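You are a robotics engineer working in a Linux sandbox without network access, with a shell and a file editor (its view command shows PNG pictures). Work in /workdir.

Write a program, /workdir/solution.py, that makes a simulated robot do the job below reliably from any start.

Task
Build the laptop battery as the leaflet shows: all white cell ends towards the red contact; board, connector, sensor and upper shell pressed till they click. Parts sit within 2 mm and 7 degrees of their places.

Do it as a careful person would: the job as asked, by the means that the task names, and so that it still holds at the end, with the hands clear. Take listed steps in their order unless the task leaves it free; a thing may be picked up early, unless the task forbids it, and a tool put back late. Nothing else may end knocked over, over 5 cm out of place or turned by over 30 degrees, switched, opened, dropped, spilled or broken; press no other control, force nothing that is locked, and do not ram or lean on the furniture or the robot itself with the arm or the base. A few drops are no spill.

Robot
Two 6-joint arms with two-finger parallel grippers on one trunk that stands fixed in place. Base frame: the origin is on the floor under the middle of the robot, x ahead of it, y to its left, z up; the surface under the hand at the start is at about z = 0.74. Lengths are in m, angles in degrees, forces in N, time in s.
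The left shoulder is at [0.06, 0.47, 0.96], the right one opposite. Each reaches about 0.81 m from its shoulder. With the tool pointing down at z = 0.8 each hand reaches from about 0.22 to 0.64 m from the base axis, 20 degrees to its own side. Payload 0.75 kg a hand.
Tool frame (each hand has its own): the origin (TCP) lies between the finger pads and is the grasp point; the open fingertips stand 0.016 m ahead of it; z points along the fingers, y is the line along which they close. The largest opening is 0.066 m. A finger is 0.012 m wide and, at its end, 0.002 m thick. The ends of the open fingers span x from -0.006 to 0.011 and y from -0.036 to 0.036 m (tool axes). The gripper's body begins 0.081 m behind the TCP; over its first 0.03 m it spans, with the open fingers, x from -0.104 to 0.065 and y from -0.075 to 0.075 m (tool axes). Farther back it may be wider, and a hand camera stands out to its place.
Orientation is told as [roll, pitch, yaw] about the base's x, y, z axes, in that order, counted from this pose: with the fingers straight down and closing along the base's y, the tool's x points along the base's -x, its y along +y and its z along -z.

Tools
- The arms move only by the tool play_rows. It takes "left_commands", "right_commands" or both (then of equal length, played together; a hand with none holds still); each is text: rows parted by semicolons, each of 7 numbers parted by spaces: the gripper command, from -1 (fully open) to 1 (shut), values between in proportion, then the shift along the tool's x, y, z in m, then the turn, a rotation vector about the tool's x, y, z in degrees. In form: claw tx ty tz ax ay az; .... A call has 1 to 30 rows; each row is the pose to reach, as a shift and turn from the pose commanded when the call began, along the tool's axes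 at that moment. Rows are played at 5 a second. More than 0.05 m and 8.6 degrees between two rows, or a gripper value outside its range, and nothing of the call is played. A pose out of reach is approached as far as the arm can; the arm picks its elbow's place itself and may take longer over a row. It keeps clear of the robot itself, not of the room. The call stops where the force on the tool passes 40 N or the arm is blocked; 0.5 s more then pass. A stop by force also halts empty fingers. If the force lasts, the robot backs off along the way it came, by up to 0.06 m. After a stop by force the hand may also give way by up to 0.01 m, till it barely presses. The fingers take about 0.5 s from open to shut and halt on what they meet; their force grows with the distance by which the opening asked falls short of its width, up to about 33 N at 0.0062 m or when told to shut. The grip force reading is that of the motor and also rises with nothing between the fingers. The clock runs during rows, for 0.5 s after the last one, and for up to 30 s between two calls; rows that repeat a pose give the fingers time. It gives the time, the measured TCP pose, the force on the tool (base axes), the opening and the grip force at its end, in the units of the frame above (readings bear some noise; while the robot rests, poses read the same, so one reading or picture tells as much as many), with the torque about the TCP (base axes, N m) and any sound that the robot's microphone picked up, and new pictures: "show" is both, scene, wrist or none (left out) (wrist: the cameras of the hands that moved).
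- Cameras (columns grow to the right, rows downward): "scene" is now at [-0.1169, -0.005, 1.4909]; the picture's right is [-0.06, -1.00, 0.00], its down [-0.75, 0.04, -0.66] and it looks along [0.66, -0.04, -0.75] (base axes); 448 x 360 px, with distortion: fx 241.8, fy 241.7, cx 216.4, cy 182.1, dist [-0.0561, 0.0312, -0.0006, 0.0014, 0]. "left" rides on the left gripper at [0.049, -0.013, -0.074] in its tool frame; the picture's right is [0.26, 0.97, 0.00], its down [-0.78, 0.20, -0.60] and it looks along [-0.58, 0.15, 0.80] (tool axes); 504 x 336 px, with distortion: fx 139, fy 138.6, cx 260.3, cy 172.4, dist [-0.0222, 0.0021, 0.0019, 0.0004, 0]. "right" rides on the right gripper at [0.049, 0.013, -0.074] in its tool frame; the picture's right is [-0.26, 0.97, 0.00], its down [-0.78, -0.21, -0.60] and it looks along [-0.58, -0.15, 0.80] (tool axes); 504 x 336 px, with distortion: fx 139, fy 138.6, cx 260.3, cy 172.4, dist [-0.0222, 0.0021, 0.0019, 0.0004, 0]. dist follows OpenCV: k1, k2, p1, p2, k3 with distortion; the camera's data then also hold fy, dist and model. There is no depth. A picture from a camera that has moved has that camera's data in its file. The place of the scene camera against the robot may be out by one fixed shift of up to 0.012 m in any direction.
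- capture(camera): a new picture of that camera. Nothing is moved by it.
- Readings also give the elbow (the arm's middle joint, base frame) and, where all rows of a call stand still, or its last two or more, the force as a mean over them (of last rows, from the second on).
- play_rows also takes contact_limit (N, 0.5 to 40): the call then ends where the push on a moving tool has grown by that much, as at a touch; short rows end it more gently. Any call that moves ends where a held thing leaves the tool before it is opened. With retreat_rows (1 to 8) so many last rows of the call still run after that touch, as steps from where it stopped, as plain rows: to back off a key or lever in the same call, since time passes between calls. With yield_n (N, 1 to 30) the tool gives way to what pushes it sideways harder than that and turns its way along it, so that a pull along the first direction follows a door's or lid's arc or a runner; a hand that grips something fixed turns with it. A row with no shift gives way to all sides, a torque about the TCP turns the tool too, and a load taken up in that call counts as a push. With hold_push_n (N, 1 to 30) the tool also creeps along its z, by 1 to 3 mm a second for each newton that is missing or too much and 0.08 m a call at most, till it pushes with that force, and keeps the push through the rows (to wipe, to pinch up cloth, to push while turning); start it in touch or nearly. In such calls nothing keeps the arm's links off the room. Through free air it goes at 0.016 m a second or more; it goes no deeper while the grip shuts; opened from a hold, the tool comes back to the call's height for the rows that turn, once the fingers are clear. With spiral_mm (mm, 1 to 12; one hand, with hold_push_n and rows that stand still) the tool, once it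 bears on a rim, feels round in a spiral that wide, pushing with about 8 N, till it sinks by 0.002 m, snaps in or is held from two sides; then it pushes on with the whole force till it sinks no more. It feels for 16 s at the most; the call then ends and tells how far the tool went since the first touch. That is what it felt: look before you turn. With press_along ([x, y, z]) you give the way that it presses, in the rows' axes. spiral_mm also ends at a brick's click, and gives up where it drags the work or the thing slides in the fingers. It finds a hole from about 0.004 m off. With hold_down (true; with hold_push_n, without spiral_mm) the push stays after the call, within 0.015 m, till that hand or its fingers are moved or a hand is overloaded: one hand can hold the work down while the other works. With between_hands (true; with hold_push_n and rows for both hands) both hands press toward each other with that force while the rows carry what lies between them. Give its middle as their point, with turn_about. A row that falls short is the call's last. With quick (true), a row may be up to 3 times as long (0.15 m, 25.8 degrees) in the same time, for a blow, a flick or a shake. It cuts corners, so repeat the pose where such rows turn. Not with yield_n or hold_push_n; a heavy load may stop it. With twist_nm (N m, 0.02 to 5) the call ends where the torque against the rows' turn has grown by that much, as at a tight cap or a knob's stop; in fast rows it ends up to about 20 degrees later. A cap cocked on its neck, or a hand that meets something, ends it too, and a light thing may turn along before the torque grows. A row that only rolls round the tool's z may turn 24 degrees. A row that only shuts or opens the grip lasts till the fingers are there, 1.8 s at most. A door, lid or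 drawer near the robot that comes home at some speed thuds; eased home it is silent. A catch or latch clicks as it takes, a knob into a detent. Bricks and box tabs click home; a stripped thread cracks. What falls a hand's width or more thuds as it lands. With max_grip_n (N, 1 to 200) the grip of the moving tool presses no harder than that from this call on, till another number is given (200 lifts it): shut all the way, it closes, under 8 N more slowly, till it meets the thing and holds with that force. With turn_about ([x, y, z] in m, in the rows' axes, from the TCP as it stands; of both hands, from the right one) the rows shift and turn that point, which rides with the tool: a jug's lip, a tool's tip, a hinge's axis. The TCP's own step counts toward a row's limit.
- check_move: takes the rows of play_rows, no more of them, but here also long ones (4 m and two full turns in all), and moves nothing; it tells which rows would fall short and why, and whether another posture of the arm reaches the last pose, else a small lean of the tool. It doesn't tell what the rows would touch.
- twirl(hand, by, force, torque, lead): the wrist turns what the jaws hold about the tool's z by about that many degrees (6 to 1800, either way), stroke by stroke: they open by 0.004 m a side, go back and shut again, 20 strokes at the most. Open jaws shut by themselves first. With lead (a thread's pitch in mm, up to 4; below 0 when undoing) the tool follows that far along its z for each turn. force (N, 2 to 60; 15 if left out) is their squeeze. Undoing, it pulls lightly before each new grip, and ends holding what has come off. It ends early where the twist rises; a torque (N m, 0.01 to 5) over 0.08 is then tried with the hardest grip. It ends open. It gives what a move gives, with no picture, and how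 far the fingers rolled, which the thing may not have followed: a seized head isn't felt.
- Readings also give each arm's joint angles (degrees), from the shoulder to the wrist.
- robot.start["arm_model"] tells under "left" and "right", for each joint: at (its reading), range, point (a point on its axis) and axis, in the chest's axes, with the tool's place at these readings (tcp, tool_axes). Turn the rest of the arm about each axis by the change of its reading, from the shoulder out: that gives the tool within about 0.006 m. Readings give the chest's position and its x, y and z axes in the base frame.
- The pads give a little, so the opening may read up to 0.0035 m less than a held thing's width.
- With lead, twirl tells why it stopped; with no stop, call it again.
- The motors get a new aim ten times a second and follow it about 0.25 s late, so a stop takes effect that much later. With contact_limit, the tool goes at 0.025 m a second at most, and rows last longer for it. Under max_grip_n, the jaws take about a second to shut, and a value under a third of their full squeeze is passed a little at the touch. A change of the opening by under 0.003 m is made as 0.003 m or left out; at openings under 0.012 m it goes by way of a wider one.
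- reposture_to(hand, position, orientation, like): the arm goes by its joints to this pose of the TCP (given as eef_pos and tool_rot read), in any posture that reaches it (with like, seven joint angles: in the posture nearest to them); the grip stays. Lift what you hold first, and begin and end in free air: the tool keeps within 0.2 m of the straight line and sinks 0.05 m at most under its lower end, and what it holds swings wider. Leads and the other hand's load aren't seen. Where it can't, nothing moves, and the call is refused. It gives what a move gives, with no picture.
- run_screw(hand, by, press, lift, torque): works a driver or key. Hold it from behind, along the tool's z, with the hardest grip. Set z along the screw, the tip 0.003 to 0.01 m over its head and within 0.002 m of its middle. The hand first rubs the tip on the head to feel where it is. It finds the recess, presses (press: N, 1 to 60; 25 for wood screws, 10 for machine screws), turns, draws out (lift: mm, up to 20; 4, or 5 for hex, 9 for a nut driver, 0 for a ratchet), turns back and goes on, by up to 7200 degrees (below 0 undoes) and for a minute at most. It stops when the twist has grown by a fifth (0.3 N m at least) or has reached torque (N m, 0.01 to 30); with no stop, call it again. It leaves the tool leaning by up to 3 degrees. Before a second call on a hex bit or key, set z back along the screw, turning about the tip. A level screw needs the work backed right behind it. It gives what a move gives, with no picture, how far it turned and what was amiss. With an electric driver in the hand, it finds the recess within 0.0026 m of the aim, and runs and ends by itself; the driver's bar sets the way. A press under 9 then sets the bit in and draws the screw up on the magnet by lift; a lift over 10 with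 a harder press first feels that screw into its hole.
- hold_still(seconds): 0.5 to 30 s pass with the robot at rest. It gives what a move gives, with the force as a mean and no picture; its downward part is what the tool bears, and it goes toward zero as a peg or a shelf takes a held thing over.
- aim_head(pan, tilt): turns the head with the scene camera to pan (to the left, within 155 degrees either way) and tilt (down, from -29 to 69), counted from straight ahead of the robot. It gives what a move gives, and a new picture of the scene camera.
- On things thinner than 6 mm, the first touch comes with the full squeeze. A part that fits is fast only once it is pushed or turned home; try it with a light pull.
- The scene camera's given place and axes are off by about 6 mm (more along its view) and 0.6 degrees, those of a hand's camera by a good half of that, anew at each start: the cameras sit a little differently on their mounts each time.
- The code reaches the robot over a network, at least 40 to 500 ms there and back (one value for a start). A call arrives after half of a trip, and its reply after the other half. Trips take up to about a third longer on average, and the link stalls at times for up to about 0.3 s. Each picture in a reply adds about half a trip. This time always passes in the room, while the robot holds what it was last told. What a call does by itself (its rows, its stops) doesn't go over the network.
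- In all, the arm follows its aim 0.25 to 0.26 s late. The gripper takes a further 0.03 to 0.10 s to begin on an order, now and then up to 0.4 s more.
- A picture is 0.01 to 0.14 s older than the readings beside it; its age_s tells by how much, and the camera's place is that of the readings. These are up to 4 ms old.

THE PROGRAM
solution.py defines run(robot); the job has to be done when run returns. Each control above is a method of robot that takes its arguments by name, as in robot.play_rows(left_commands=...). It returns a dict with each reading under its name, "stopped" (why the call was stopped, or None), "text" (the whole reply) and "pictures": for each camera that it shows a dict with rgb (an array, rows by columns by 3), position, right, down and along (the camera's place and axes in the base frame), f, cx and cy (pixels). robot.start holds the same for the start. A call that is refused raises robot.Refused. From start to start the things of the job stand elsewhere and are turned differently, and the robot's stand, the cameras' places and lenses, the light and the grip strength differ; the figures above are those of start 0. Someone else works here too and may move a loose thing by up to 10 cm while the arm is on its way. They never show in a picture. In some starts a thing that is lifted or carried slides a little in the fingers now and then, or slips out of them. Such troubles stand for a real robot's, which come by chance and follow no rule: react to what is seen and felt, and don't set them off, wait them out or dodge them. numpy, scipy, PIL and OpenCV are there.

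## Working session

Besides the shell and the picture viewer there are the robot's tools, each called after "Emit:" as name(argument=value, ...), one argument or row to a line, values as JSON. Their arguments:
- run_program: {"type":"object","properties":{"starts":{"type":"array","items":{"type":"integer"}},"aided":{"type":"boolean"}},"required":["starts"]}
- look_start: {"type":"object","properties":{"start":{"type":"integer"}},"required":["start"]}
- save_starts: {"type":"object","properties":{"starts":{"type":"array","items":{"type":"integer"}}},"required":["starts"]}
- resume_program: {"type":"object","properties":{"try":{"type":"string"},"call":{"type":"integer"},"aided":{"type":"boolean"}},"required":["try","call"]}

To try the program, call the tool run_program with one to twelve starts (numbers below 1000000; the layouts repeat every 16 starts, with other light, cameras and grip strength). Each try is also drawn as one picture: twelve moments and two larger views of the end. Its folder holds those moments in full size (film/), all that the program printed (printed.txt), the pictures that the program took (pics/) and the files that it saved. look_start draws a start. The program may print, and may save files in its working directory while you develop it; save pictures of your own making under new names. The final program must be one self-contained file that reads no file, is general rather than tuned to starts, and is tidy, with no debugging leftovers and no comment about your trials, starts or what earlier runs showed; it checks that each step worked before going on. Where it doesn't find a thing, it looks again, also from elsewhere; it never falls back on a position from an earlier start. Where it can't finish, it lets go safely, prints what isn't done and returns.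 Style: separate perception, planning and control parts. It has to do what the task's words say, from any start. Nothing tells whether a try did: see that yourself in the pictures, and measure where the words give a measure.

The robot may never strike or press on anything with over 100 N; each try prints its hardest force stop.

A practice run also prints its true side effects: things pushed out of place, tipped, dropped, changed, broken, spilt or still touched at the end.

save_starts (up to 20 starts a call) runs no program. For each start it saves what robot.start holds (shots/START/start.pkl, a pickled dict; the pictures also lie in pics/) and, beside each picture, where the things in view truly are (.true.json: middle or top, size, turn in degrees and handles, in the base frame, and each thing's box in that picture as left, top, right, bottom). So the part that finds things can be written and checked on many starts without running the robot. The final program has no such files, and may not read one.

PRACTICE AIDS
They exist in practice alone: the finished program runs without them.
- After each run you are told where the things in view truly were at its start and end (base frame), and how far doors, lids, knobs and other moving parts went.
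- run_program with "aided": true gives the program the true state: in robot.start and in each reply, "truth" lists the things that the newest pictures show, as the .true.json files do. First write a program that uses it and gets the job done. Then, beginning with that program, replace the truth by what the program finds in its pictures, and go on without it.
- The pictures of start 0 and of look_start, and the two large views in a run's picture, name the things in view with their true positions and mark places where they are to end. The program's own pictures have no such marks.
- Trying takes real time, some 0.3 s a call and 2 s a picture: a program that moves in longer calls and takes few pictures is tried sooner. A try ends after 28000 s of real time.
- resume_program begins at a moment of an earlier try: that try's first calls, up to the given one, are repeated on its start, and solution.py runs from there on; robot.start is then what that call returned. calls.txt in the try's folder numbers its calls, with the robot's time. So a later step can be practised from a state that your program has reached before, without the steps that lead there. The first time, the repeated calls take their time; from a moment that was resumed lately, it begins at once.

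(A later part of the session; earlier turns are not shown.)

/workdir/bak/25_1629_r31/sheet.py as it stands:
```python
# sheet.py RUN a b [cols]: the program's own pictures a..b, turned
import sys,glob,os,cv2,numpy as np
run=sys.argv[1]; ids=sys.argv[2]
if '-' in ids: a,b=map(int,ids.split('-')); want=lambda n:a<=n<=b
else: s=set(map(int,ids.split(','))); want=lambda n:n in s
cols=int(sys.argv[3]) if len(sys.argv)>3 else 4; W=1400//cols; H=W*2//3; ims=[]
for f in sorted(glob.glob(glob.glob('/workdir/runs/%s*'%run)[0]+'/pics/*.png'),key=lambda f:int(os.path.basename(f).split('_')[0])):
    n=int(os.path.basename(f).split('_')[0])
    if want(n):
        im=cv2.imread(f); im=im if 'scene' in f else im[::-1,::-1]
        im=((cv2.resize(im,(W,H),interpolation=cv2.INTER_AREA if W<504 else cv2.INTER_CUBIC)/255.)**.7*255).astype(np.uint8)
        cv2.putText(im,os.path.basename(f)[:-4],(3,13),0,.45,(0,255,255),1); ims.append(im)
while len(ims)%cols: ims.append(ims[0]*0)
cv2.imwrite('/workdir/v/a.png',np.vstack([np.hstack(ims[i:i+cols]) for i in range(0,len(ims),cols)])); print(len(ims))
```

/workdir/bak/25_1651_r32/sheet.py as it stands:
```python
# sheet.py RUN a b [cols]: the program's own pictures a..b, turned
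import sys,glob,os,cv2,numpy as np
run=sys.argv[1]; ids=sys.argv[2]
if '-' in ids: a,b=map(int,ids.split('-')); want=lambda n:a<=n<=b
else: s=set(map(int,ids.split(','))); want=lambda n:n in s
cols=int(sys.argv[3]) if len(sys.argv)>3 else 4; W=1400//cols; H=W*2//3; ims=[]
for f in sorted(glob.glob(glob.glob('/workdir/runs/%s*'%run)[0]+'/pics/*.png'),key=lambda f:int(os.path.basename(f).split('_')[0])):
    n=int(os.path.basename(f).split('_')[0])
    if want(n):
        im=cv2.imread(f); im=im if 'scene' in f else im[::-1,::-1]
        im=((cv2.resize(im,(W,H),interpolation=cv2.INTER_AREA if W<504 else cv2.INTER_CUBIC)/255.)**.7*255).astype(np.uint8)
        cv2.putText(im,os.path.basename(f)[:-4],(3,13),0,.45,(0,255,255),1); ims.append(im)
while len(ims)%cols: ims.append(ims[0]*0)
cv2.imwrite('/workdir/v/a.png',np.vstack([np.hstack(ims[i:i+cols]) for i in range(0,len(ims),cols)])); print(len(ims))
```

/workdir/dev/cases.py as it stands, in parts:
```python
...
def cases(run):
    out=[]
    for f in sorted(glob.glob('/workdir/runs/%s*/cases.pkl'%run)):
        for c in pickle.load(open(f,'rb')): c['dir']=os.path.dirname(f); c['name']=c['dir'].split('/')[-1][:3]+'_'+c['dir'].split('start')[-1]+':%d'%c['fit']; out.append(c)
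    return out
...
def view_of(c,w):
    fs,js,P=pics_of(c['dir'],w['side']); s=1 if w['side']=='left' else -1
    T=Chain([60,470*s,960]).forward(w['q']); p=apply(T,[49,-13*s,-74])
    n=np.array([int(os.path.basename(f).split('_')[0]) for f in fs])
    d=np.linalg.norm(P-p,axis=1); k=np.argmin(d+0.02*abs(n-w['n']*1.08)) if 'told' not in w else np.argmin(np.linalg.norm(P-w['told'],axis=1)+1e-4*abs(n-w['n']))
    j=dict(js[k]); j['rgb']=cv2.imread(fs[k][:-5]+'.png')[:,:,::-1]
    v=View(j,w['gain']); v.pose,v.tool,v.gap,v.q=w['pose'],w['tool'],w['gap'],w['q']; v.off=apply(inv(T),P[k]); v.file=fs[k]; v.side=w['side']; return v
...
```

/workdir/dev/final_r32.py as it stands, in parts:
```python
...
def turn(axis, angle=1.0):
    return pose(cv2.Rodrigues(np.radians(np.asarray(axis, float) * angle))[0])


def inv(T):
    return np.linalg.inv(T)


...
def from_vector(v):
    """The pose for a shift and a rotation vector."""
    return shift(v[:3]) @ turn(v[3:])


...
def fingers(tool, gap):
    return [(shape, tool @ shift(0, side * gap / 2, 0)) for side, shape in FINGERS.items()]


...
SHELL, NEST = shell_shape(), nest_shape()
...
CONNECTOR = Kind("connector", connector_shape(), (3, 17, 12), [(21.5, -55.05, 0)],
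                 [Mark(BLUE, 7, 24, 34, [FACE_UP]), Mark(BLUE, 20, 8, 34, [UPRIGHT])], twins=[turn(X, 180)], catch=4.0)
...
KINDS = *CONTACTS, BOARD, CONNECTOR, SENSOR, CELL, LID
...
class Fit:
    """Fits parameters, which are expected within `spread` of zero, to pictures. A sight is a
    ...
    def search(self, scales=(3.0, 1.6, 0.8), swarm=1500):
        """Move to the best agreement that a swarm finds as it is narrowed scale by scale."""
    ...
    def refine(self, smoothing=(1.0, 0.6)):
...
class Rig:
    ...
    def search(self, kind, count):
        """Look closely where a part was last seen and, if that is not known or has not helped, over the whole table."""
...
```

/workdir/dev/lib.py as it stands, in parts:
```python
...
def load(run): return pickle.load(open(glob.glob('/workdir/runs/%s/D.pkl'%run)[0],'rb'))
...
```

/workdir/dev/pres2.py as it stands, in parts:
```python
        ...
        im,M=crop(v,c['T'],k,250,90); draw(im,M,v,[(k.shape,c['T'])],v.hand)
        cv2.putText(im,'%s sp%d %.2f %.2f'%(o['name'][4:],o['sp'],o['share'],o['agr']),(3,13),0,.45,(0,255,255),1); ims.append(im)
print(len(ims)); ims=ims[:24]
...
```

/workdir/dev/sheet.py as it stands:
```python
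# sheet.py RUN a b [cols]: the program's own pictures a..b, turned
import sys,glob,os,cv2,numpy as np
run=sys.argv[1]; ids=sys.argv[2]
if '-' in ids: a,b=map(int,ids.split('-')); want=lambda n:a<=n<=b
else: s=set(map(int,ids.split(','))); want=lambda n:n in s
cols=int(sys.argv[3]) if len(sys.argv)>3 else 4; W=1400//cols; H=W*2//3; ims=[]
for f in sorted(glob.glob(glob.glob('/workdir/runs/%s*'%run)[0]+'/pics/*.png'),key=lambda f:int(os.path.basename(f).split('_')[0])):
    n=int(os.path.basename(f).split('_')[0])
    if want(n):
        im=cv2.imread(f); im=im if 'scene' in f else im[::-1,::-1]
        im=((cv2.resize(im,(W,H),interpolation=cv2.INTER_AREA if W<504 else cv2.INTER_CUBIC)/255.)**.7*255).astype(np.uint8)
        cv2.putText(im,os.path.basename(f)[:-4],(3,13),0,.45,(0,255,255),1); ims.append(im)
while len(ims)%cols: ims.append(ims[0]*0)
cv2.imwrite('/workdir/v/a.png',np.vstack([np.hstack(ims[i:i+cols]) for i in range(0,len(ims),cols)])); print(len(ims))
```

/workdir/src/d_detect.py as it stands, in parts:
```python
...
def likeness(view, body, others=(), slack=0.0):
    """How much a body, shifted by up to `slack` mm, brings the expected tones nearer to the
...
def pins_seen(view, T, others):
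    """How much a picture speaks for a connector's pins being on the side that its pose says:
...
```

View /workdir/v/a.png

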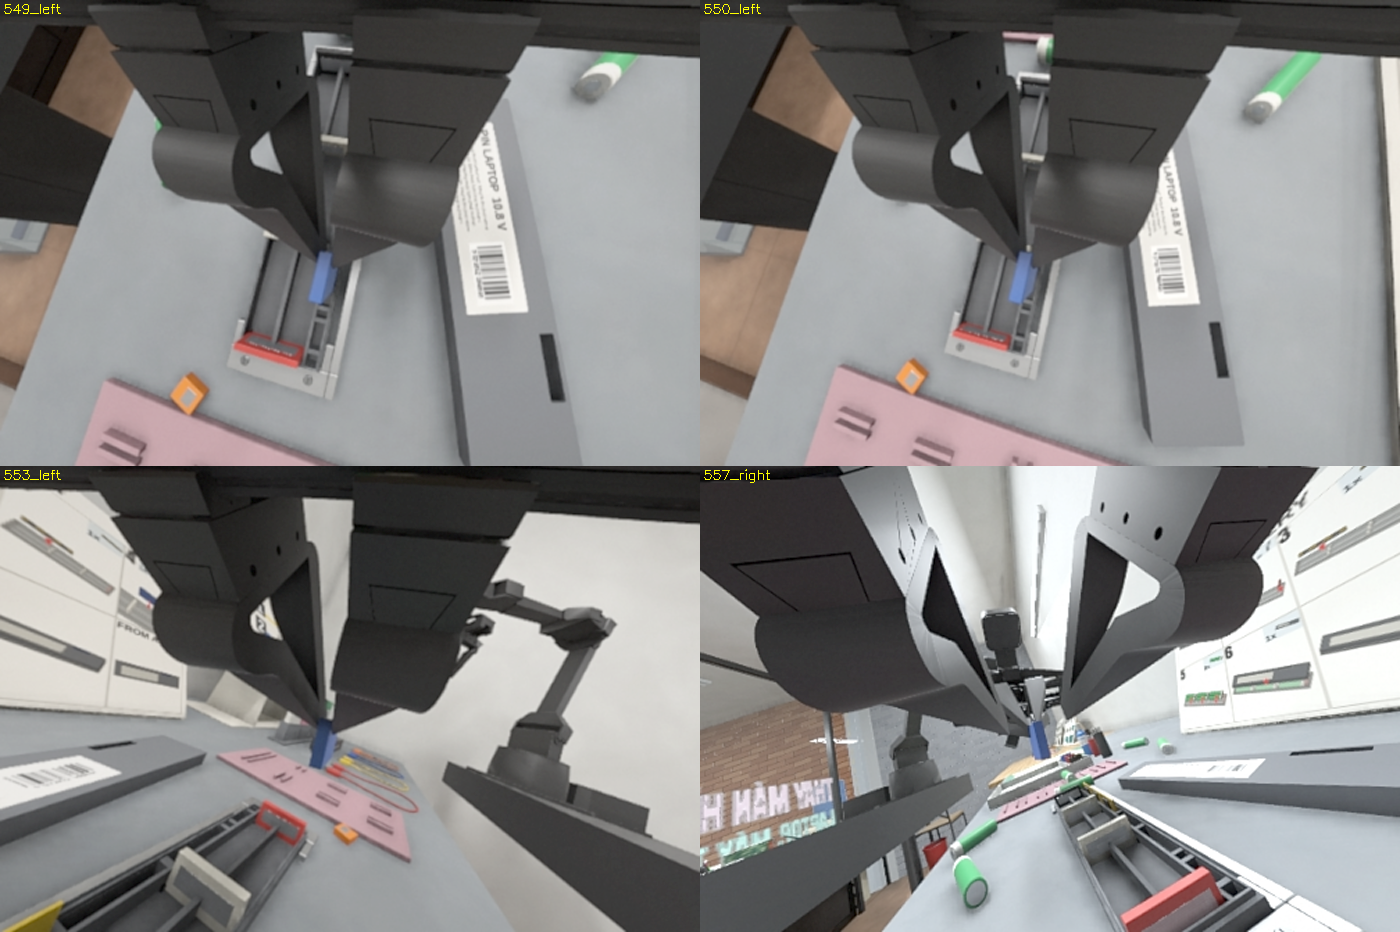

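```bash
cd /workdir; for n in 553_left 557_right 558_right 567_right 569_right; do python3 -c "
import json;d=json.load(open('runs/033_start245/pics/$n.json'));print('$n',{k:d[k] for k in ('position','along','down','right')})"; done; sed -n 1,42p src/f_plan.py; sed -n 468,490p runs/033_start245/calls.txt | awk '{printf "%s:%s:%s ", $1,$2,$4}'
python3 - <<'E'
import json,glob
rows=[]
for f in glob.glob('/workdir/runs/03[03]_start*/pics/*_[lr]*.json'):
    d=json.load(open(f))
    rows.append((d['position'][2],f[14:],d['position'],d['along']))
rows.sort()
for r in rows[:25]: print(r)
E
```

```text
553_left {'position': [0.416, 0.0665, 0.8564], 'along': [0.3434, -0.9262, 0.1556], 'down': [0.3485, 0.2796, 0.8947], 'right': [0.8721, 0.253, -0.4188]}
557_right {'position': [0.4059, -0.181, 0.8344], 'along': [0.1262, 0.9659, 0.2264], 'down': [0.3755, -0.2577, 0.8903], 'right': [-0.9182, 0.0273, 0.3952]}
558_right {'position': [0.4107, -0.1578, 0.8277], 'along': [0.0811, 0.9736, 0.2135], 'down': [0.3678, -0.2283, 0.9015], 'right': [-0.9264, -0.0054, 0.3766]}
567_right {'position': [0.4156, -0.1456, 0.8237], 'along': [0.0437, 0.9768, 0.2098], 'down': [0.3664, -0.2111, 0.9062], 'right': [-0.9294, -0.0372, 0.3672]}
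569_right {'position': [0.4845, -0.0128, 0.8818], 'along': [-0.1707, -0.4456, -0.8788], 'down': [-0.2086, -0.8554, 0.4742], 'right': [0.9629, -0.2642, -0.053]}
# ======================================================================================
# Planning: grasps, room for the hand, and ways through the air
# ======================================================================================

FINGER_POINTS = np.array([(x, y, z) for z in (16, 13, 10, 6, 1, -6, -16, -32, -55)
                          for x in np.linspace(max(-2.1 - 0.37 * (16 - z), -25.6), 7.8 + 0.22 * (16 - z), 3)
                          for y in (0.1 + 0.102 * (16 - z), 1.5 + 0.44 * (16 - max(z, -38)))])
BODY = Shape().box((-104, 68), (-75, 75), (-125, -79), BLACK).box((-45, 45), (-45, 45), (-240, -111), BLACK)
BODY_CORNERS = np.array([(x, y, -79) for x in np.linspace(-104, 68, 8) for y in np.linspace(-75, 75, 7)]
                        + [(x, y, -125) for x in (-104, -18, 68) for y in (-75, 0, 75)]
                        + [(x, y, z) for x in (-45, 45) for y in (-45, 45) for z in (-170, -240)])
BODY_POINTS = np.array([*itertools.product((-34, -3, 28), np.linspace(-76, 76, 7), [-77]),
                        *itertools.product((-34, 28), (-76, -38, 38, 76), [-108]),
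                        *itertools.product((42, 64), (-25, 0, 25), [-66]), (64, -25, -92), (64, 25, -92),
                        *itertools.product((-62, -85), (-24, 0, 24), [-82]),
                        *itertools.product([-118], (-24, 0, 24), (-98, -135)),
                        *itertools.product((-42, 42), (-42, 0, 42), (-170, -240))])


def finger_cloud(openings):
    """The points of both fingers, for each opening."""
    one = FINGER_POINTS + np.multiply.outer(np.asarray(openings, float) / 2, Y)[..., None, :]
    return np.concatenate([one, one * [1, -1, 1]], -2)


def hand_cloud(opening):
    return np.r_[finger_cloud(opening), BODY_POINTS]


def clearance(points, solids):
    """The least distance of each set of points from (shape, pose) solids, up to 30 mm."""
    flat = points.reshape(-1, 3)
    least = np.full(len(flat), 30.0)
    for shape, T in solids:
        corners = apply(T, np.concatenate(shape.corners))
        near = np.flatnonzero(flat[:, 2] < corners[:, 2].max() + 30)
        near = near[((flat[near] > corners.min(0) - 30) & (flat[near] < corners.max(0) + 30)).all(1)]
        if len(near):
            least[near] = np.minimum(least[near], shape.clearance(apply(inv(T), flat[near])))
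    return least.reshape(points.shape[:-1]).min(-1)


468:863.5:play_rows 469:867.8:play_rows 470:872.4:play_rows 471:873.8:play_rows 472:875.5:play_rows 473:876.5:play_rows 474:877.5:play_rows 475:878.9:play_rows 476:879.9:play_rows 477:881.0:play_rows 478:882.0:play_rows 479:883.0:play_rows 480:884.0:play_rows 481:885.0:play_rows 482:886.0:play_rows 483:887.0:play_rows 484:888.0:play_rows 485:889.0:play_rows 486:890.0:play_rows 487:891.2:play_rows 488:892.6:play_rows 489:894.3:play_rows 490:901.0:play_rows (0.7944, '030_start249/pics/644_left.json', [0.5327, 0.0567, 0.7944], [0.9591, 0.1766, -0.2213])
(0.7981, '030_start258/pics/774_right.json', [0.4964, -0.0446, 0.7981], [0.8169, 0.496, -0.2944])
(0.8002, '033_start241/pics/359_right.json', [0.3619, -0.1474, 0.8002], [-0.2684, -0.9562, -0.1166])
(0.8016, '030_start251/pics/292_right.json', [0.5785, -0.169, 0.8016], [0.7744, 0.5294, -0.3463])
(0.8024, '033_start240/pics/288_left.json', [0.2435, -0.0869, 0.8024], [0.2024, -0.9583, -0.2014])
(0.8054, '033_start245/pics/1888_left.json', [0.4576, 0.068, 0.8054], [0.2775, -0.9607, -0.0061])
(0.8069, '030_start248/pics/421_right.json', [0.5514, -0.2337, 0.8069], [0.6119, 0.6403, -0.4643])
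(0.8074, '030_start248/pics/402_right.json', [0.5305, -0.1995, 0.8074], [0.8441, 0.3162, -0.4331])
(0.8089, '030_start249/pics/757_right.json', [0.5204, -0.1811, 0.8089], [0.9511, 0.2959, -0.0879])
(0.8091, '033_start245/pics/1899_left.json', [0.4568, 0.0562, 0.8091], [0.2927, -0.9562, 0.0118])
(0.8091, '033_start246/pics/344_left.json', [0.4806, 0.2624, 0.8091], [0.8966, -0.1208, -0.4261])
(0.8098, '030_start249/pics/651_left.json', [0.5426, 0.0564, 0.8098], [0.9581, 0.1835, -0.2203])
(0.8103, '030_start249/pics/694_left.json', [0.5881, 0.1929, 0.8103], [0.7536, -0.5272, -0.3926])
(0.8106, '033_start245/pics/1654_right.json', [0.452, -0.1297, 0.8106], [0.1813, 0.9225, -0.3408])
(0.8112, '033_start245/pics/1592_right.json', [0.4536, -0.1289, 0.8112], [0.1702, 0.9226, -0.3459])
(0.8112, '033_start245/pics/491_left.json', [0.4651, 0.0604, 0.8112], [0.1865, -0.9562, -0.2256])
(0.8113, '033_start245/pics/1577_right.json', [0.4527, -0.128, 0.8113], [0.1804, 0.9255, -0.3331])
(0.8114, '033_start245/pics/1617_right.json', [0.4518, -0.13, 0.8114], [0.177, 0.925, -0.3362])
(0.8115, '033_start245/pics/1636_right.json', [0.4523, -0.1271, 0.8115], [0.1795, 0.9211, -0.3456])
(0.8122, '033_start242/pics/566_left.json', [0.5882, 0.2284, 0.8122], [0.6694, -0.6319, -0.3905])
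(0.8122, '033_start245/pics/1543_right.json', [0.4522, -0.1314, 0.8122], [0.1801, 0.9194, -0.3497])
(0.8124, '033_start245/pics/1560_right.json', [0.4512, -0.1302, 0.8124], [0.1898, 0.9211, -0.3399])
(0.8128, '030_start248/pics/661_left.json', [0.5528, 0.1531, 0.8128], [0.1619, -0.8972, -0.411])
(0.8128, '033_start242/pics/523_right.json', [0.5802, -0.1439, 0.8128], [0.3985, 0.8153, -0.4201])
(0.8131, '030_start248/pics/427_right.json', [0.3383, -0.0571, 0.8131], [0.0107, 0.9007, -0.4344])
```

```bash
cd /workdir; python3 dev/sheet.py 033_start245 597,651,721,760,764,768,771,840,940,1097,1228,1260,1326,1345,1349,1351,1379,1438,1440,1527,1709,1711,1881,1883,1923 5
```

```text
25
```

View /workdir/v/a.png

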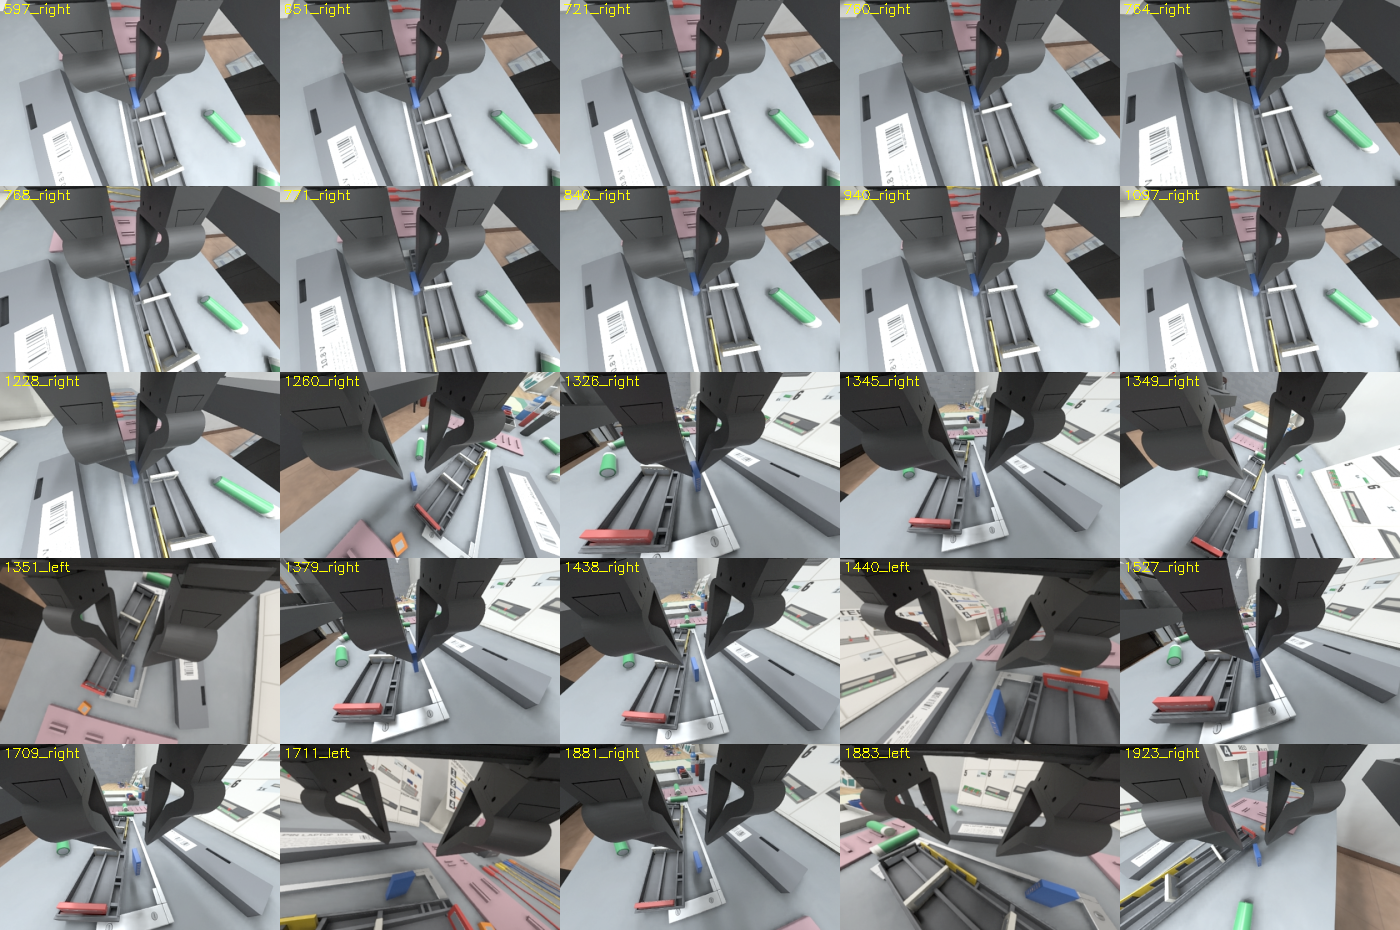

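```bash
cd /workdir; cat dev/t_cc.py; grep -n "def trace_case" -A22 dev/trace.py; sed -n '/def load_state/,/^def [a-z_]*(/p' dev/lib.py; sed -n '/^class Sighting/,/^class Bench/p' src/d_find.py; grep -n "def pins_seen" -A16 src/*.py; ls -d runs/*/cases.pkl | wc -l; ls -d runs/*/cases.pkl | cut -d/ -f2 | cut -c1-3 | uniq -c
```

```text
from lib import *
import pickle,sys
C=pickle.load(open('/workdir/runs/%s/calls.pkl'%sys.argv[1],'rb'))
B,arms,pl=load_state(sys.argv[1],int(sys.argv[4]))
for side,cmd,q,way,free,t,f,gap,op in C:
    if float(sys.argv[2])<=t<=float(sys.argv[3]):
        a=arms[side!='left']; T=a.calibration.tool(q)
        print(side[0],'%.0f'%t,'tip',(T@TIP)[:3,3].round(1),'q',q[1:3].round(1),'cmd-q',(cmd-q)[1:5].round(1),way[1:5].astype(int),'F',f[:3].round(0),'gap %.1f'%gap,'free'*free)
74:def trace_case(B,part,views,spread,bodies,tag,T,seen):
75-    start=bodies(np.zeros(len(spread)),UPRIGHT)[0][1]; v=views[-1]; F=true_frame(B); true=None
76-    ts=[t for t in v.truth if t['name']==part.kind.name]
77-    if ts:
78-        t=min(ts,key=lambda t:np.linalg.norm(apply(F,np.array(t['centre'])*1000)-start[:3,3])); c=apply(F,np.array(t['centre'])*1000)
79-        true=dict(t,at=c); d=T[:3,3]-c
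80-        note('   truth',tag,'err',d,'tool',d@v.tool[:3,:3],'start off %.1f'%np.linalg.norm(start[:3,3]-c),'tilt',t['tilt'],'' if seen else 'UNSEEN')
81-    TR['cases'].append(dict(fit=TR['n']-1,tag=tag,kind=KINDS.index(part.kind),start=start,T=T,seen=seen,spread=np.array(spread),true=true,F=F,shell=B.shell,twins=part.twins,
82-        in_hand=part.in_hand,holder_gap=part.holder.gap if part.holder else None,others=[(KINDS.index(p.kind),p.pose) for p in B.parts if p is not part],
83-        views=[dict(n=w.n,side=w.side,pose=w.pose,tool=w.tool,gap=w.gap,gain=w.gain,q=w.q) for w in views]))
84-_end=trace_end
85-def trace_end(): pickle.dump(TR['cases'],open('cases.pkl','wb')); _end()
86-import sys, traceback
87-def trace_tag():
88-    f=sys._getframe(2)
89-    while f:
90-        n={'locate':'lying','locate_held':'held','locate_offered':'offered'}.get(f.f_code.co_name)
91-        if n: return n
92-        f=f.f_back
93-def trace_error(): note('ERROR',traceback.format_exc()); print(traceback.format_exc())
def load_state(run,k):
    S=pickle.load(open(glob.glob('/workdir/runs/%s*/st/%d.pkl'%(run,k))[0],'rb')); B=Bench(); B.shell,B.play=S['shell'],S['play']
    B.clutter=Clutter.__new__(Clutter); B.clutter.__dict__.update(S['clutter'])
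    for d in S['parts']:
        p=Part(KINDS[d['kind']],d['lying']); p.__dict__.update(d,kind=p.kind); p.place=None if d['place'] is None else p.kind.places[d['place']]; B.parts.append(p)
    arms=[FakeArm('left'),FakeArm('right')]
    arms[1].other,arms[0].other=arms
    for a,d in zip(arms,S['arms']): a.calibration.x,a.calibration.P,a.calibration.q=d['cal']; a.mount=d['mount']
    return B,arms,Planner(B,arms)
def trace_case(*a): pass
class Sighting(collections.namedtuple("Sighting", "kind pose share agreement twins evidence")):
    """A fitted pose, how well tones and edges bear it out, and which other ways round the part may be."""

    @property
    def seen(self):
        if self.kind is LID:
            return self.agreement > 0.3
        if self.kind is BRIDGE:
            return self.share + 6 * self.agreement > 1.9
        return self.share > 0.15 or self.share > -0.3 and self.agreement > 0.15

    @property
    def glaring(self):
        """The dark contact is shiny: on its rest it may show by its edges alone."""
        return self.kind is MINUS and self.pose[2, 3] > TABLE_Z + 11 and self.agreement > 0.18 and self.share > -0.8

    @property
    def score(self):
        return self.share + 2 * self.agreement


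def calibrate_camera(arm, views):
    """Find how the camera truly sits on the hand, from the fingers in its pictures."""
    def sight(view):
        return view, lambda x: fingers(view.pose @ inv(arm.mount @ from_vector(x)), view.gap), ()

    fit = Fit([sight(view) for view in views], [3, 3, 9, 0.35, 0.35, 0.35]).search().search((1.6, 0.8), 300).refine()
    trace_fit("mount " + arm.side, fit)  #dev
    arm.mount = arm.mount @ from_vector(fit.x)


class Bench:
src/d_detect.py:82:def pins_seen(view, T, others):
src/d_detect.py-83-    """How much a picture speaks for a connector's pins being on the side that its pose says:
src/d_detect.py-84-    their stripes are looked for on both sides."""
src/d_detect.py-85-    eye, along, total = view.pose[:3, 3], np.arange(-14, 14.1, 0.5), 0.0
src/d_detect.py-86-    for side in 1, -1:
src/d_detect.py-87-        points = apply(T, level(np.array([-1.0, 0, 1]), along, side * CONNECTOR.half[2]))
src/d_detect.py-88-        facing = side * T[:3, 2] @ unit(eye - points[1].mean(0))
src/d_detect.py-89-        pixels = view.project(points[1])
src/d_detect.py-90-        shown = view.inside(pixels) & (cast(others, eye, points[1] - eye)[0] > 1)
src/d_detect.py-91-        period = PIN_PITCH * np.linalg.norm(np.diff(pixels, axis=0), axis=1).mean() / 0.5
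src/d_detect.py-92-        if facing > 0.4 and shown.sum() > 24 and period > 3.8:
src/d_detect.py-93-            colours = np.log(sample(view, view.rgb, points).mean(0)[shown] + 12)
src/d_detect.py-94-            warmth = colours[:, 0] - colours[:, 2]
src/d_detect.py-95-            warmth -= np.polyval(np.polyfit(along[shown], warmth, 2), along[shown])
src/d_detect.py-96-            swing_seen = 2 * abs(warmth @ np.exp(2j * np.pi * along[shown] / PIN_PITCH)) / shown.sum()
src/d_detect.py-97-            share = swing_seen / (0.3 * np.exp(-16 / period ** 2))
src/d_detect.py-98-            note("  pins side %d facing %.2f shown %d period %.1f swing %.3f share %.2f" % (side, facing, shown.sum(), period, swing_seen, share))  #dev
164
     12 014
      4 016
     12 017
     12 019
      8 020
      8 021
      8 022
     12 023
     12 024
      6 025
     12 026
     12 027
     12 028
     12 029
     12 031
     10 032
```

```bash
cd /workdir; grep -l "cases.pkl" dev/*.py | head -20; sed -n '40,200p' dev/lib.py | grep -n "case" ; f=$(ls -t $(grep -l "cases.pkl" dev/*.py) | head -3); for x in $f; do echo "== $x"; cat $x | head -40; done
```

```text
dev/cases.py
dev/connfit.py
dev/connstat.py
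dev/seenstat.py
dev/t.py
dev/t_86.py
dev/trace.py
21:def trace_case(*a): pass
== dev/trace.py
import pickle, time, os
np.set_printoptions(suppress=True,linewidth=220,precision=2)
TR=dict(calls=[],fits=[],t0=time.time(),ims=[],n=0,verbose=True)
def trace_call(arm,free):
    TR['calls'].append((arm.side,arm.chain.inverse(arm.command),arm.q.copy(),arm.way.copy(),free,arm.reply['t'],np.r_[arm.reply[arm.side+'_wrist_force'],arm.reply[arm.side+'_wrist_torque']],arm.gap,arm.opening))
    TR['t']=arm.reply['t']
    txt=[l for l in arm.reply['text'].split('\n') if any(k in l for k in('sound','click','thud','crack','heard'))]
    if txt: note('SOUND',txt)
    if arm.reply['stopped']: note('STOPPED',str(arm.reply['stopped'])[:160].replace('\n',' '))
    if 'out of reach' in arm.reply['text']: note('SHORT',[l[:170] for l in arm.reply['text'].split('\n') if 'out of reach' in l])
    if truth_of(arm.reply): TR['truth']=truth_of(arm.reply)
def fmt(a):
    if hasattr(a,'_fields'): return ' '.join('%s %.1f'%x for x in zip(a._fields,a))
    if isinstance(a,np.ndarray): return '['+' '.join('%.1f'%x for x in a.ravel())+']'
    if isinstance(a,list) and a and isinstance(a[0],tuple): return ' '.join('('+','.join(str(x) if not isinstance(x,(float,np.floating)) else '%g'%round(float(x),2) for x in t)+')' for t in a)
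    return str(a)
def note(*a):
    with open('log.txt','a') as f: print('[%d %.0f]'%(TR['robot']._n,TR.get('t',0)),*map(fmt,a),file=f)
def trace_start(job):
    TR['robot']=job.rig.robot; TR['job']=job
    if 'dev_start' in globals(): dev_start(job)
def state_of(job):
    B=job.bench
    return dict(n=TR['robot']._n,shell=B.shell,play=B.play,clutter=B.clutter.__dict__,
        parts=[dict(p.__dict__,kind=KINDS.index(p.kind),holder=None,place=None if p.place is None else [q is p.place for q in p.kind.places].index(True)) for p in B.parts],
        arms=[dict(cal=(a.calibration.x,a.calibration.P,a.calibration.q),lag=(a.lag.x,a.lag.P),mount=a.mount,gain=a.gain,way=a.way,opening=a.opening,command=a.command) for a in job.rig.arms])
def trace_step(job,kind,place):
    k=[p is place for _,p in job.steps].index(True); note('=== STEP',k,kind.name,'cpu %.0f'%time.process_time())
    os.makedirs('st',exist_ok=True); pickle.dump(state_of(job),open('st/%d.pkl'%k,'wb'))
def picture_of(view,bodies,others=(),label='',size=330,focus=None):
    o=Outline(view,bodies,others,400)
    px=o.locate(o.edges(bodies))[0] if len(o.edge) else np.array([[0,0],[view.width,view.height]])
    lo,hi=px.min(0)-10,px.max(0)+10
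    if focus is not None: lo,hi=focus[:2],focus[2:]
    c,h=(np.add(lo,hi))/2,max(np.subtract(hi,lo).max()/2,35); z=size/(2*h)
    M=np.array([[-z,0,size/2+z*c[0]],[0,-z,size/2+z*c[1]]])
    im=cv2.warpAffine(view.rgb.clip(0,255).astype(np.uint8)[:,:,::-1],M,(size,size),flags=cv2.INTER_CUBIC)
    im=((im/255.)**.7*255).astype(np.uint8)
    for u,v in px@M[:,:2].T+M[:,2]:
        if 0<=u<size-1 and 0<=v<size-1: im[int(v+.5),int(u+.5)]=(255,0,255)
== dev/connfit.py
from lib import *
from cases import *
import re
ims=[]
for d in sorted(glob.glob('runs/02[2-9]_*')):
    t=open(d+'/log.txt').read(); m=re.search(r'=== STEP 5 .*?(=== STEP|\Z)',t,re.S)
    if not m or not os.path.exists(d+'/cases.pkl'): continue
    C={c['fit']:c for c in cases(os.path.basename(d))}
    L=m[0].split('\n')
    for i,l in enumerate(L):
        if '] down' in l:
            f=[int(x[1]) for x in (re.search(r'fit (\d+) held',k) for k in L[:i]) if x][-1]; c=C[f]
            if not c['true']: continue
            seat=c['shell']@CONNECTOR.places[0]; off=c['true']['at']-seat[:3,3]
            if np.abs(off).max()>12: continue
            v=view_of(c,c['views'][-1]); others=fingers(v.tool,v.gap)+[(KINDS[k].shape,T) for k,T in c['others']]+[(SHELL,c['shell']),(NEST,c['shell'])]
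            out=[]
            for a in -16,-8,0,8,16:
                ih=about(TIP,[0,0,0,0,a,0])@c['in_hand']
                place=lambda x:[(CONNECTOR.shape,v.tool@about(TIP,x)@ih)]
                fit=Fit([(v,place,others)],Handler.SLIPPED*.8).search(swarm=600).refine()
                T=place(fit.x)[0][1]; sh=(likeness(v,(CONNECTOR.shape,T),others,.7) or (0,0))[1]
                out.append('%3.0f:%.2f/%5.2f/%.1f'%(np.degrees(np.arcsin(T[1,2])),fit.agreement,sh,np.linalg.norm(T[:3,3]-c['true']['at'])))
            print(c['name'],'tilt %2d'%c['true']['tilt'],*out)
            if c['true']['tilt']>4:
                im,M=crop(v,c['T'],CONNECTOR,330); draw(im,M,v,[(CONNECTOR.shape,c['T'])],others); cv2.putText(im,c['name']+' %d'%c['true']['tilt'],(3,13),0,.45,(0,255,255),1); ims.append(im)
mont(ims,4,'v/a.png')
== dev/connstat.py
from lib import *
from cases import *
import re
for d in sorted(glob.glob('runs/02[1-9]_*')):
    t=open(d+'/log.txt').read(); m=re.search(r'=== STEP 5 .*?(=== STEP|\Z)',t,re.S)
    if not m or not os.path.exists(d+'/cases.pkl'): continue
    C={c['fit']:c for c in pickle.load(open(d+'/cases.pkl','rb'))}
    L=m[0].split('\n')
    for i,l in enumerate(L):
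        if '] down' in l:
            f=[int(x[1]) for x in (re.search(r'fit (\d+) held',k) for k in L[:i]) if x][-1]; c=C[f]
            if not c['true']: continue
            seat=c['shell']@CONNECTOR.places[0]; off=c['true']['at']-seat[:3,3]
            if np.abs(off).max()>12: continue
            rest='\n'.join(L[i+1:]); rest=re.split(r'\] down|review|hover',rest)[0]
            p=re.findall(r'press (\d+) reads \d+ (\[.*\])',rest)
            tool=c['views'][-1]['tool']; tip=(inv(c['T'])@tool@TIP)[:3,3]*[1,np.sign(c['T'][1,1]),1]
            print(d[5:].replace('_start','_'),c['views'][-1]['side'][0],'true off',off.round(1),'tilt',c['true']['tilt'],'yaw',c['true']['yaw']%180,'fit up',c['T'][:2,2].round(2)*57,'tip',tip.round(1),'tool z',tool[:3,2].round(2),'SNAP' if 'snap' in rest else '----',p[-1] if p else '')
```

```bash
cd /workdir; cat dev/cases.py | head -30; cat > dev/t_quarter.py <<'E'
from lib import *
from cases import *
K=KINDS.index(CONNECTOR); out=[]; t0=time.time()
runs=sorted(glob.glob('runs/02[6-9]_*'))[int(sys.argv[1])::2]
for d in runs:
    if not os.path.exists(d+'/cases.pkl'): continue
    n=0
    for c in cases(os.path.basename(d)):
        if c['kind']!=K or not c['true'] or c['tag']=='offered': continue
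        if np.linalg.norm(c['T'][:3,3]-c['true']['at'])>2.5: continue
        v=view_of(c,c['views'][-1]); T0=c['T']
        if c['tag']=='held':
            if abs(c['in_hand'][1,0])<.7: continue
            n+=1
            if n>6: continue
        elif abs(T0[2,0])>.5: continue
        others=fingers(v.tool,v.gap)+[(KINDS[k].shape,T) for k,T in c['others']]+[(SHELL,c['shell']),(NEST,c['shell'])]
        res=[]
        for a in 0,90:
            st=T0@turn(X,a)
            place=lambda x:[(CONNECTOR.shape,st@from_vector(x))]
            fit=Fit([(v,place,others)],np.array([.5,4,4,4,1,1.])).search(swarm=600).refine()
            T=place(fit.x)[0][1]; sh=(likeness(v,(CONNECTOR.shape,T),others,.7) or (0,0))[1]
            res+=[fit.agreement,sh,abs(pins_seen(v,T,others))]
        off=(inv(c['shell'])@T0)[2,3]
        print(c['name'],c['tag'],'h %3.0f'%off,'right %.2f %5.2f %5.1f  turned %.2f %5.2f %5.1f'%tuple(res),' d %.2f %.2f'%(res[0]-res[3],res[1]+2*res[0]-res[4]-2*res[3]),flush=True)
    if time.time()-t0>100: break
E
(dev/py dev/t_quarter.py 0 > /tmp/q0.txt 2>&1 &); dev/py dev/t_quarter.py 1 > /tmp/q1.txt 2>&1; sleep 5; cat /tmp/q0.txt /tmp/q1.txt | wc -l; cat /tmp/q0.txt /tmp/q1.txt | awk '{print $NF, $0}' | sort -n | cut -d' ' -f2- | head -40; echo; grep lying /tmp/q?.txt | head -30; sed -n 98,102p src/d_detect.py
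```

```text
from lib import *
def cases(run):
    out=[]
    for f in sorted(glob.glob('/workdir/runs/%s*/cases.pkl'%run)):
        for c in pickle.load(open(f,'rb')): c['dir']=os.path.dirname(f); c['name']=c['dir'].split('/')[-1][:3]+'_'+c['dir'].split('start')[-1]+':%d'%c['fit']; out.append(c)
    return out
@functools.lru_cache(None)
def pics_of(d,side):
    fs=sorted(glob.glob('%s/pics/*_%s.json'%(d,side)),key=lambda f:int(os.path.basename(f).split('_')[0])); js=[json.load(open(f)) for f in fs]
    return fs,js,np.array([j['position'] for j in js])*1000
def view_of(c,w):
    fs,js,P=pics_of(c['dir'],w['side']); s=1 if w['side']=='left' else -1
    T=Chain([60,470*s,960]).forward(w['q']); p=apply(T,[49,-13*s,-74])
    n=np.array([int(os.path.basename(f).split('_')[0]) for f in fs])
    d=np.linalg.norm(P-p,axis=1); k=np.argmin(d+0.02*abs(n-w['n']*1.08)) if 'told' not in w else np.argmin(np.linalg.norm(P-w['told'],axis=1)+1e-4*abs(n-w['n']))
    j=dict(js[k]); j['rgb']=cv2.imread(fs[k][:-5]+'.png')[:,:,::-1]
    v=View(j,w['gain']); v.pose,v.tool,v.gap,v.q=w['pose'],w['tool'],w['gap'],w['q']; v.off=apply(inv(T),P[k]); v.file=fs[k]; v.side=w['side']; return v
def crop(v,T,kind,size=420,hmax=65,gamma=.6,flip=-1):
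    px=v.project(apply(T,np.concatenate(kind.shape.corners)))
    lo,hi=px.min(0).clip(0),px.max(0).clip(max=(503,335)); m=(lo+hi)/2; h=min(max(hi-lo)/2+6,hmax)
    z=size/2/h*flip; M=np.array([[z,0,size/2-z*m[0]],[0,z,size/2-z*m[1]]])
    im=cv2.warpAffine(v.rgb.clip(0,255).astype(np.uint8)[:,:,::-1],M,(size,size),flags=cv2.INTER_CUBIC)
    return ((im/255.)**gamma*255).astype(np.uint8),M
def draw(im,M,v,bodies,others=(),col=(255,0,255)):
    o=Outline(v,bodies,others,400)
    if len(o.edge):
        for u,w in o.locate(o.edges(bodies))[0]@M[:,:2].T+M[:,2]:
            if 0<=u<im.shape[1]-1 and 0<=w<im.shape[0]-1: im[int(w+.5),int(u+.5)]=col
    return im
267
029_192:164 held h  29 right 0.14 -0.15   6.0  turned 0.21  0.13   0.0  d -0.07 -0.42
028_176:136 held h  29 right 0.17  0.01   3.9  turned 0.23  0.26   0.0  d -0.07 -0.39
026_154:206 held h  34 right 0.31  0.05   5.7  turned 0.33  0.35   0.0  d -0.03 -0.36
026_164:160 held h  30 right 0.31  0.28   5.9  turned 0.36  0.55   0.0  d -0.05 -0.36
029_196:166 held h  19 right 0.37  0.30   5.4  turned 0.42  0.54   0.0  d -0.05 -0.34
027_173:127 held h  19 right 0.36  0.28   4.0  turned 0.39  0.56   0.0  d -0.03 -0.33
029_196:162 held h  29 right 0.30  0.25   5.4  turned 0.32  0.51   0.0  d -0.03 -0.32
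026_156:138 held h  34 right 0.31  0.25   3.3  turned 0.31  0.56   0.0  d 0.01 -0.30
027_173:123 held h  29 right 0.37  0.28   3.0  turned 0.38  0.56   0.0  d -0.01 -0.29
028_185:141 held h  29 right 0.28  0.33   5.5  turned 0.31  0.56   0.0  d -0.03 -0.29
026_164:165 held h  28 right 0.31  0.36   5.8  turned 0.33  0.59   0.0  d -0.02 -0.28
027_173:125 held h  34 right 0.31  0.34   2.4  turned 0.31  0.61   0.0  d 0.00 -0.27
026_178:158 held h  30 right 0.16 -0.01   0.9  turned 0.20  0.17   0.0  d -0.04 -0.26
026_156:136 held h  29 right 0.36  0.34   5.3  turned 0.38  0.54   0.0  d -0.02 -0.24
027_169:142 held h  27 right 0.36  0.35   4.9  turned 0.37  0.57   0.0  d -0.01 -0.24
029_184:153 held h  17 right 0.39  0.50   5.5  turned 0.43  0.66   0.0  d -0.03 -0.23
029_192:173 held h  16 right 0.16  0.01   5.4  turned 0.24  0.08   0.0  d -0.08 -0.23
026_156:140 held h  19 right 0.39  0.42   5.3  turned 0.41  0.61   0.0  d -0.02 -0.22
027_169:137 held h  31 right 0.37  0.37   4.9  turned 0.38  0.58   0.0  d -0.01 -0.22
028_185:143 held h  17 right 0.38  0.31   5.2  turned 0.40  0.48   0.0  d -0.02 -0.22
027_169:147 held h  28 right 0.39  0.37   4.9  turned 0.39  0.59   0.0  d 0.00 -0.21
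026_156:134 held h  44 right 0.32  0.48   5.4  turned 0.33  0.66   0.0  d -0.01 -0.20
026_164:162 held h  31 right 0.35  0.42   5.7  turned 0.38  0.56   0.0  d -0.03 -0.20
027_203:176 lying h  20 right 0.28  0.29   2.0  turned 0.32  0.41   0.0  d -0.04 -0.20
026_152:149 held h  19 right 0.40  0.42   4.9  turned 0.41  0.60   0.0  d -0.01 -0.19
026_154:205 held h  18 right 0.16 -0.21   5.7  turned 0.20 -0.10   0.0  d -0.04 -0.19
026_152:153 lying h  19 right 0.31  0.47   3.4  turned 0.34  0.59   0.0  d -0.03 -0.18
027_165:162 lying h  19 right 0.31  0.31   4.8  turned 0.36  0.39   0.0  d -0.05 -0.18
028_185:139 held h  30 right 0.35  0.31   5.3  turned 0.37  0.44   0.0  d -0.02 -0.18
026_152:145 held h  33 right 0.33  0.42   5.7  turned 0.35  0.57   0.0  d -0.01 -0.17
026_153:155 held h  20 right 0.40  0.41   5.3  turned 0.42  0.55   0.0  d -0.02 -0.17
027_168:135 held h  19 right 0.40  0.42   4.8  turned 0.41  0.57   0.0  d -0.01 -0.17
026_153:149 held h  47 right 0.39  0.39   5.2  turned 0.38  0.57   0.0  d 0.01 -0.16
027_165:158 held h  29 right 0.19  0.16   6.0  turned 0.23  0.24   0.0  d -0.04 -0.16
029_193:186 held h  28 right 0.16 -0.14   5.8  turned 0.13  0.07   0.0  d 0.03 -0.16
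026_152:147 held h  20 right 0.42  0.41   5.3  turned 0.41  0.59   0.0  d 0.01 -0.15
027_165:151 held h  28 right 0.16  0.02   6.0  turned 0.24  0.02   0.0  d -0.07 -0.15
027_169:135 held h  47 right 0.39  0.42   4.9  turned 0.38  0.60   0.0  d 0.02 -0.15
027_169:139 held h  28 right 0.41  0.45   5.0  turned 0.40  0.62   0.0  d 0.01 -0.15
027_172:146 held h  29 right 0.40  0.34   6.1  turned 0.41  0.47   0.0  d -0.01 -0.15

/tmp/q0.txt:026_152:153 lying h  19 right 0.31  0.47   3.4  turned 0.34  0.59   0.0  d -0.03 -0.18
/tmp/q0.txt:026_152:155 lying h  19 right 0.32  0.69   4.2  turned 0.28  0.68   0.0  d 0.04 0.09
/tmp/q0.txt:026_152:157 lying h  16 right 0.40  0.60   4.0  turned 0.34  0.55   0.0  d 0.06 0.17
/tmp/q0.txt:026_152:159 lying h  17 right 0.39  0.57   4.4  turned 0.32  0.49   0.0  d 0.07 0.22
/tmp/q0.txt:026_152:161 lying h  16 right 0.41  0.69   4.2  turned 0.34  0.59   0.0  d 0.07 0.23
/tmp/q0.txt:026_152:163 lying h  17 right 0.30  0.62   4.1  turned 0.26  0.45   0.0  d 0.03 0.24
/tmp/q0.txt:027_165:162 lying h  19 right 0.31  0.31   4.8  turned 0.36  0.39   0.0  d -0.05 -0.18
/tmp/q0.txt:027_165:164 lying h  19 right 0.18  0.25   0.4  turned 0.16  0.15   0.0  d 0.01 0.13
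/tmp/q0.txt:027_165:166 lying h  17 right 0.21  0.31   2.5  turned 0.20  0.17   0.0  d 0.01 0.16
/tmp/q0.txt:027_165:168 lying h  17 right 0.18  0.33   2.7  turned 0.18  0.20   0.0  d 0.00 0.14
/tmp/q0.txt:027_165:175 lying h  18 right 0.31  0.49   4.3  turned 0.29  0.38   0.0  d 0.03 0.16
/tmp/q0.txt:027_179:216 lying h  11 right 0.42  0.67   3.5  turned 0.37  0.70   0.0  d 0.05 0.07
/tmp/q0.txt:027_179:217 lying h  12 right 0.42  0.68   3.5  turned 0.37  0.68   0.0  d 0.05 0.09
/tmp/q0.txt:027_179:221 lying h  12 right 0.29  0.58   4.1  turned 0.24  0.19   0.0  d 0.04 0.47
/tmp/q0.txt:027_179:224 lying h  12 right 0.25  0.54   4.8  turned 0.23  0.15   0.0  d 0.02 0.42
/tmp/q0.txt:027_179:225 lying h  12 right 0.25  0.53   4.9  turned 0.24  0.16   0.0  d 0.02 0.41
/tmp/q0.txt:029_197:138 lying h  10 right 0.24  0.77   3.5  turned 0.19  0.04   0.0  d 0.05 0.83
/tmp/q1.txt:027_203:174 lying h  20 right 0.44  0.40   1.3  turned 0.36  0.52   0.0  d 0.07 0.03
/tmp/q1.txt:027_203:176 lying h  20 right 0.28  0.29   2.0  turned 0.32  0.41   0.0  d -0.04 -0.20
/tmp/q1.txt:027_203:178 lying h  18 right 0.30  0.18   2.2  turned 0.31  0.29   0.0  d -0.01 -0.14
/tmp/q1.txt:027_203:180 lying h  18 right 0.31  0.34   2.3  turned 0.31  0.38   0.0  d 0.00 -0.04
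/tmp/q1.txt:027_203:182 lying h  18 right 0.31  0.34   2.6  turned 0.31  0.37   0.0  d -0.00 -0.03
/tmp/q1.txt:028_202:156 lying h  13 right 0.44  0.39   3.3  turned 0.37 -0.12   0.0  d 0.07 0.67
/tmp/q1.txt:028_202:157 lying h  12 right 0.44  0.39   3.3  turned 0.37 -0.12   0.0  d 0.07 0.66
/tmp/q1.txt:028_202:160 lying h  13 right 0.42  0.73   0.0  turned 0.38  0.67   0.0  d 0.04 0.13
/tmp/q1.txt:028_202:161 lying h  12 right 0.42  0.73   0.0  turned 0.38  0.67   0.0  d 0.04 0.14
/tmp/q1.txt:028_202:164 lying h  13 right 0.38  0.69   0.0  turned 0.35  0.64   0.0  d 0.03 0.11
/tmp/q1.txt:028_202:165 lying h  13 right 0.38  0.70   0.0  turned 0.36  0.65   0.0  d 0.03 0.10
/tmp/q1.txt:029_186:196 lying h  18 right 0.31  0.44   3.7  turned 0.24  0.24   0.0  d 0.07 0.35
/tmp/q1.txt:029_186:198 lying h  19 right 0.34  0.60   3.2  turned 0.26  0.37   0.0  d 0.08 0.38
            note("  pins side %d facing %.2f shown %d period %.1f swing %.3f share %.2f" % (side, facing, shown.sum(), period, swing_seen, share))  #dev
            total += side * np.clip(3 * share - 1, -1, 1) * facing * shown.mean() * period
    return total
```

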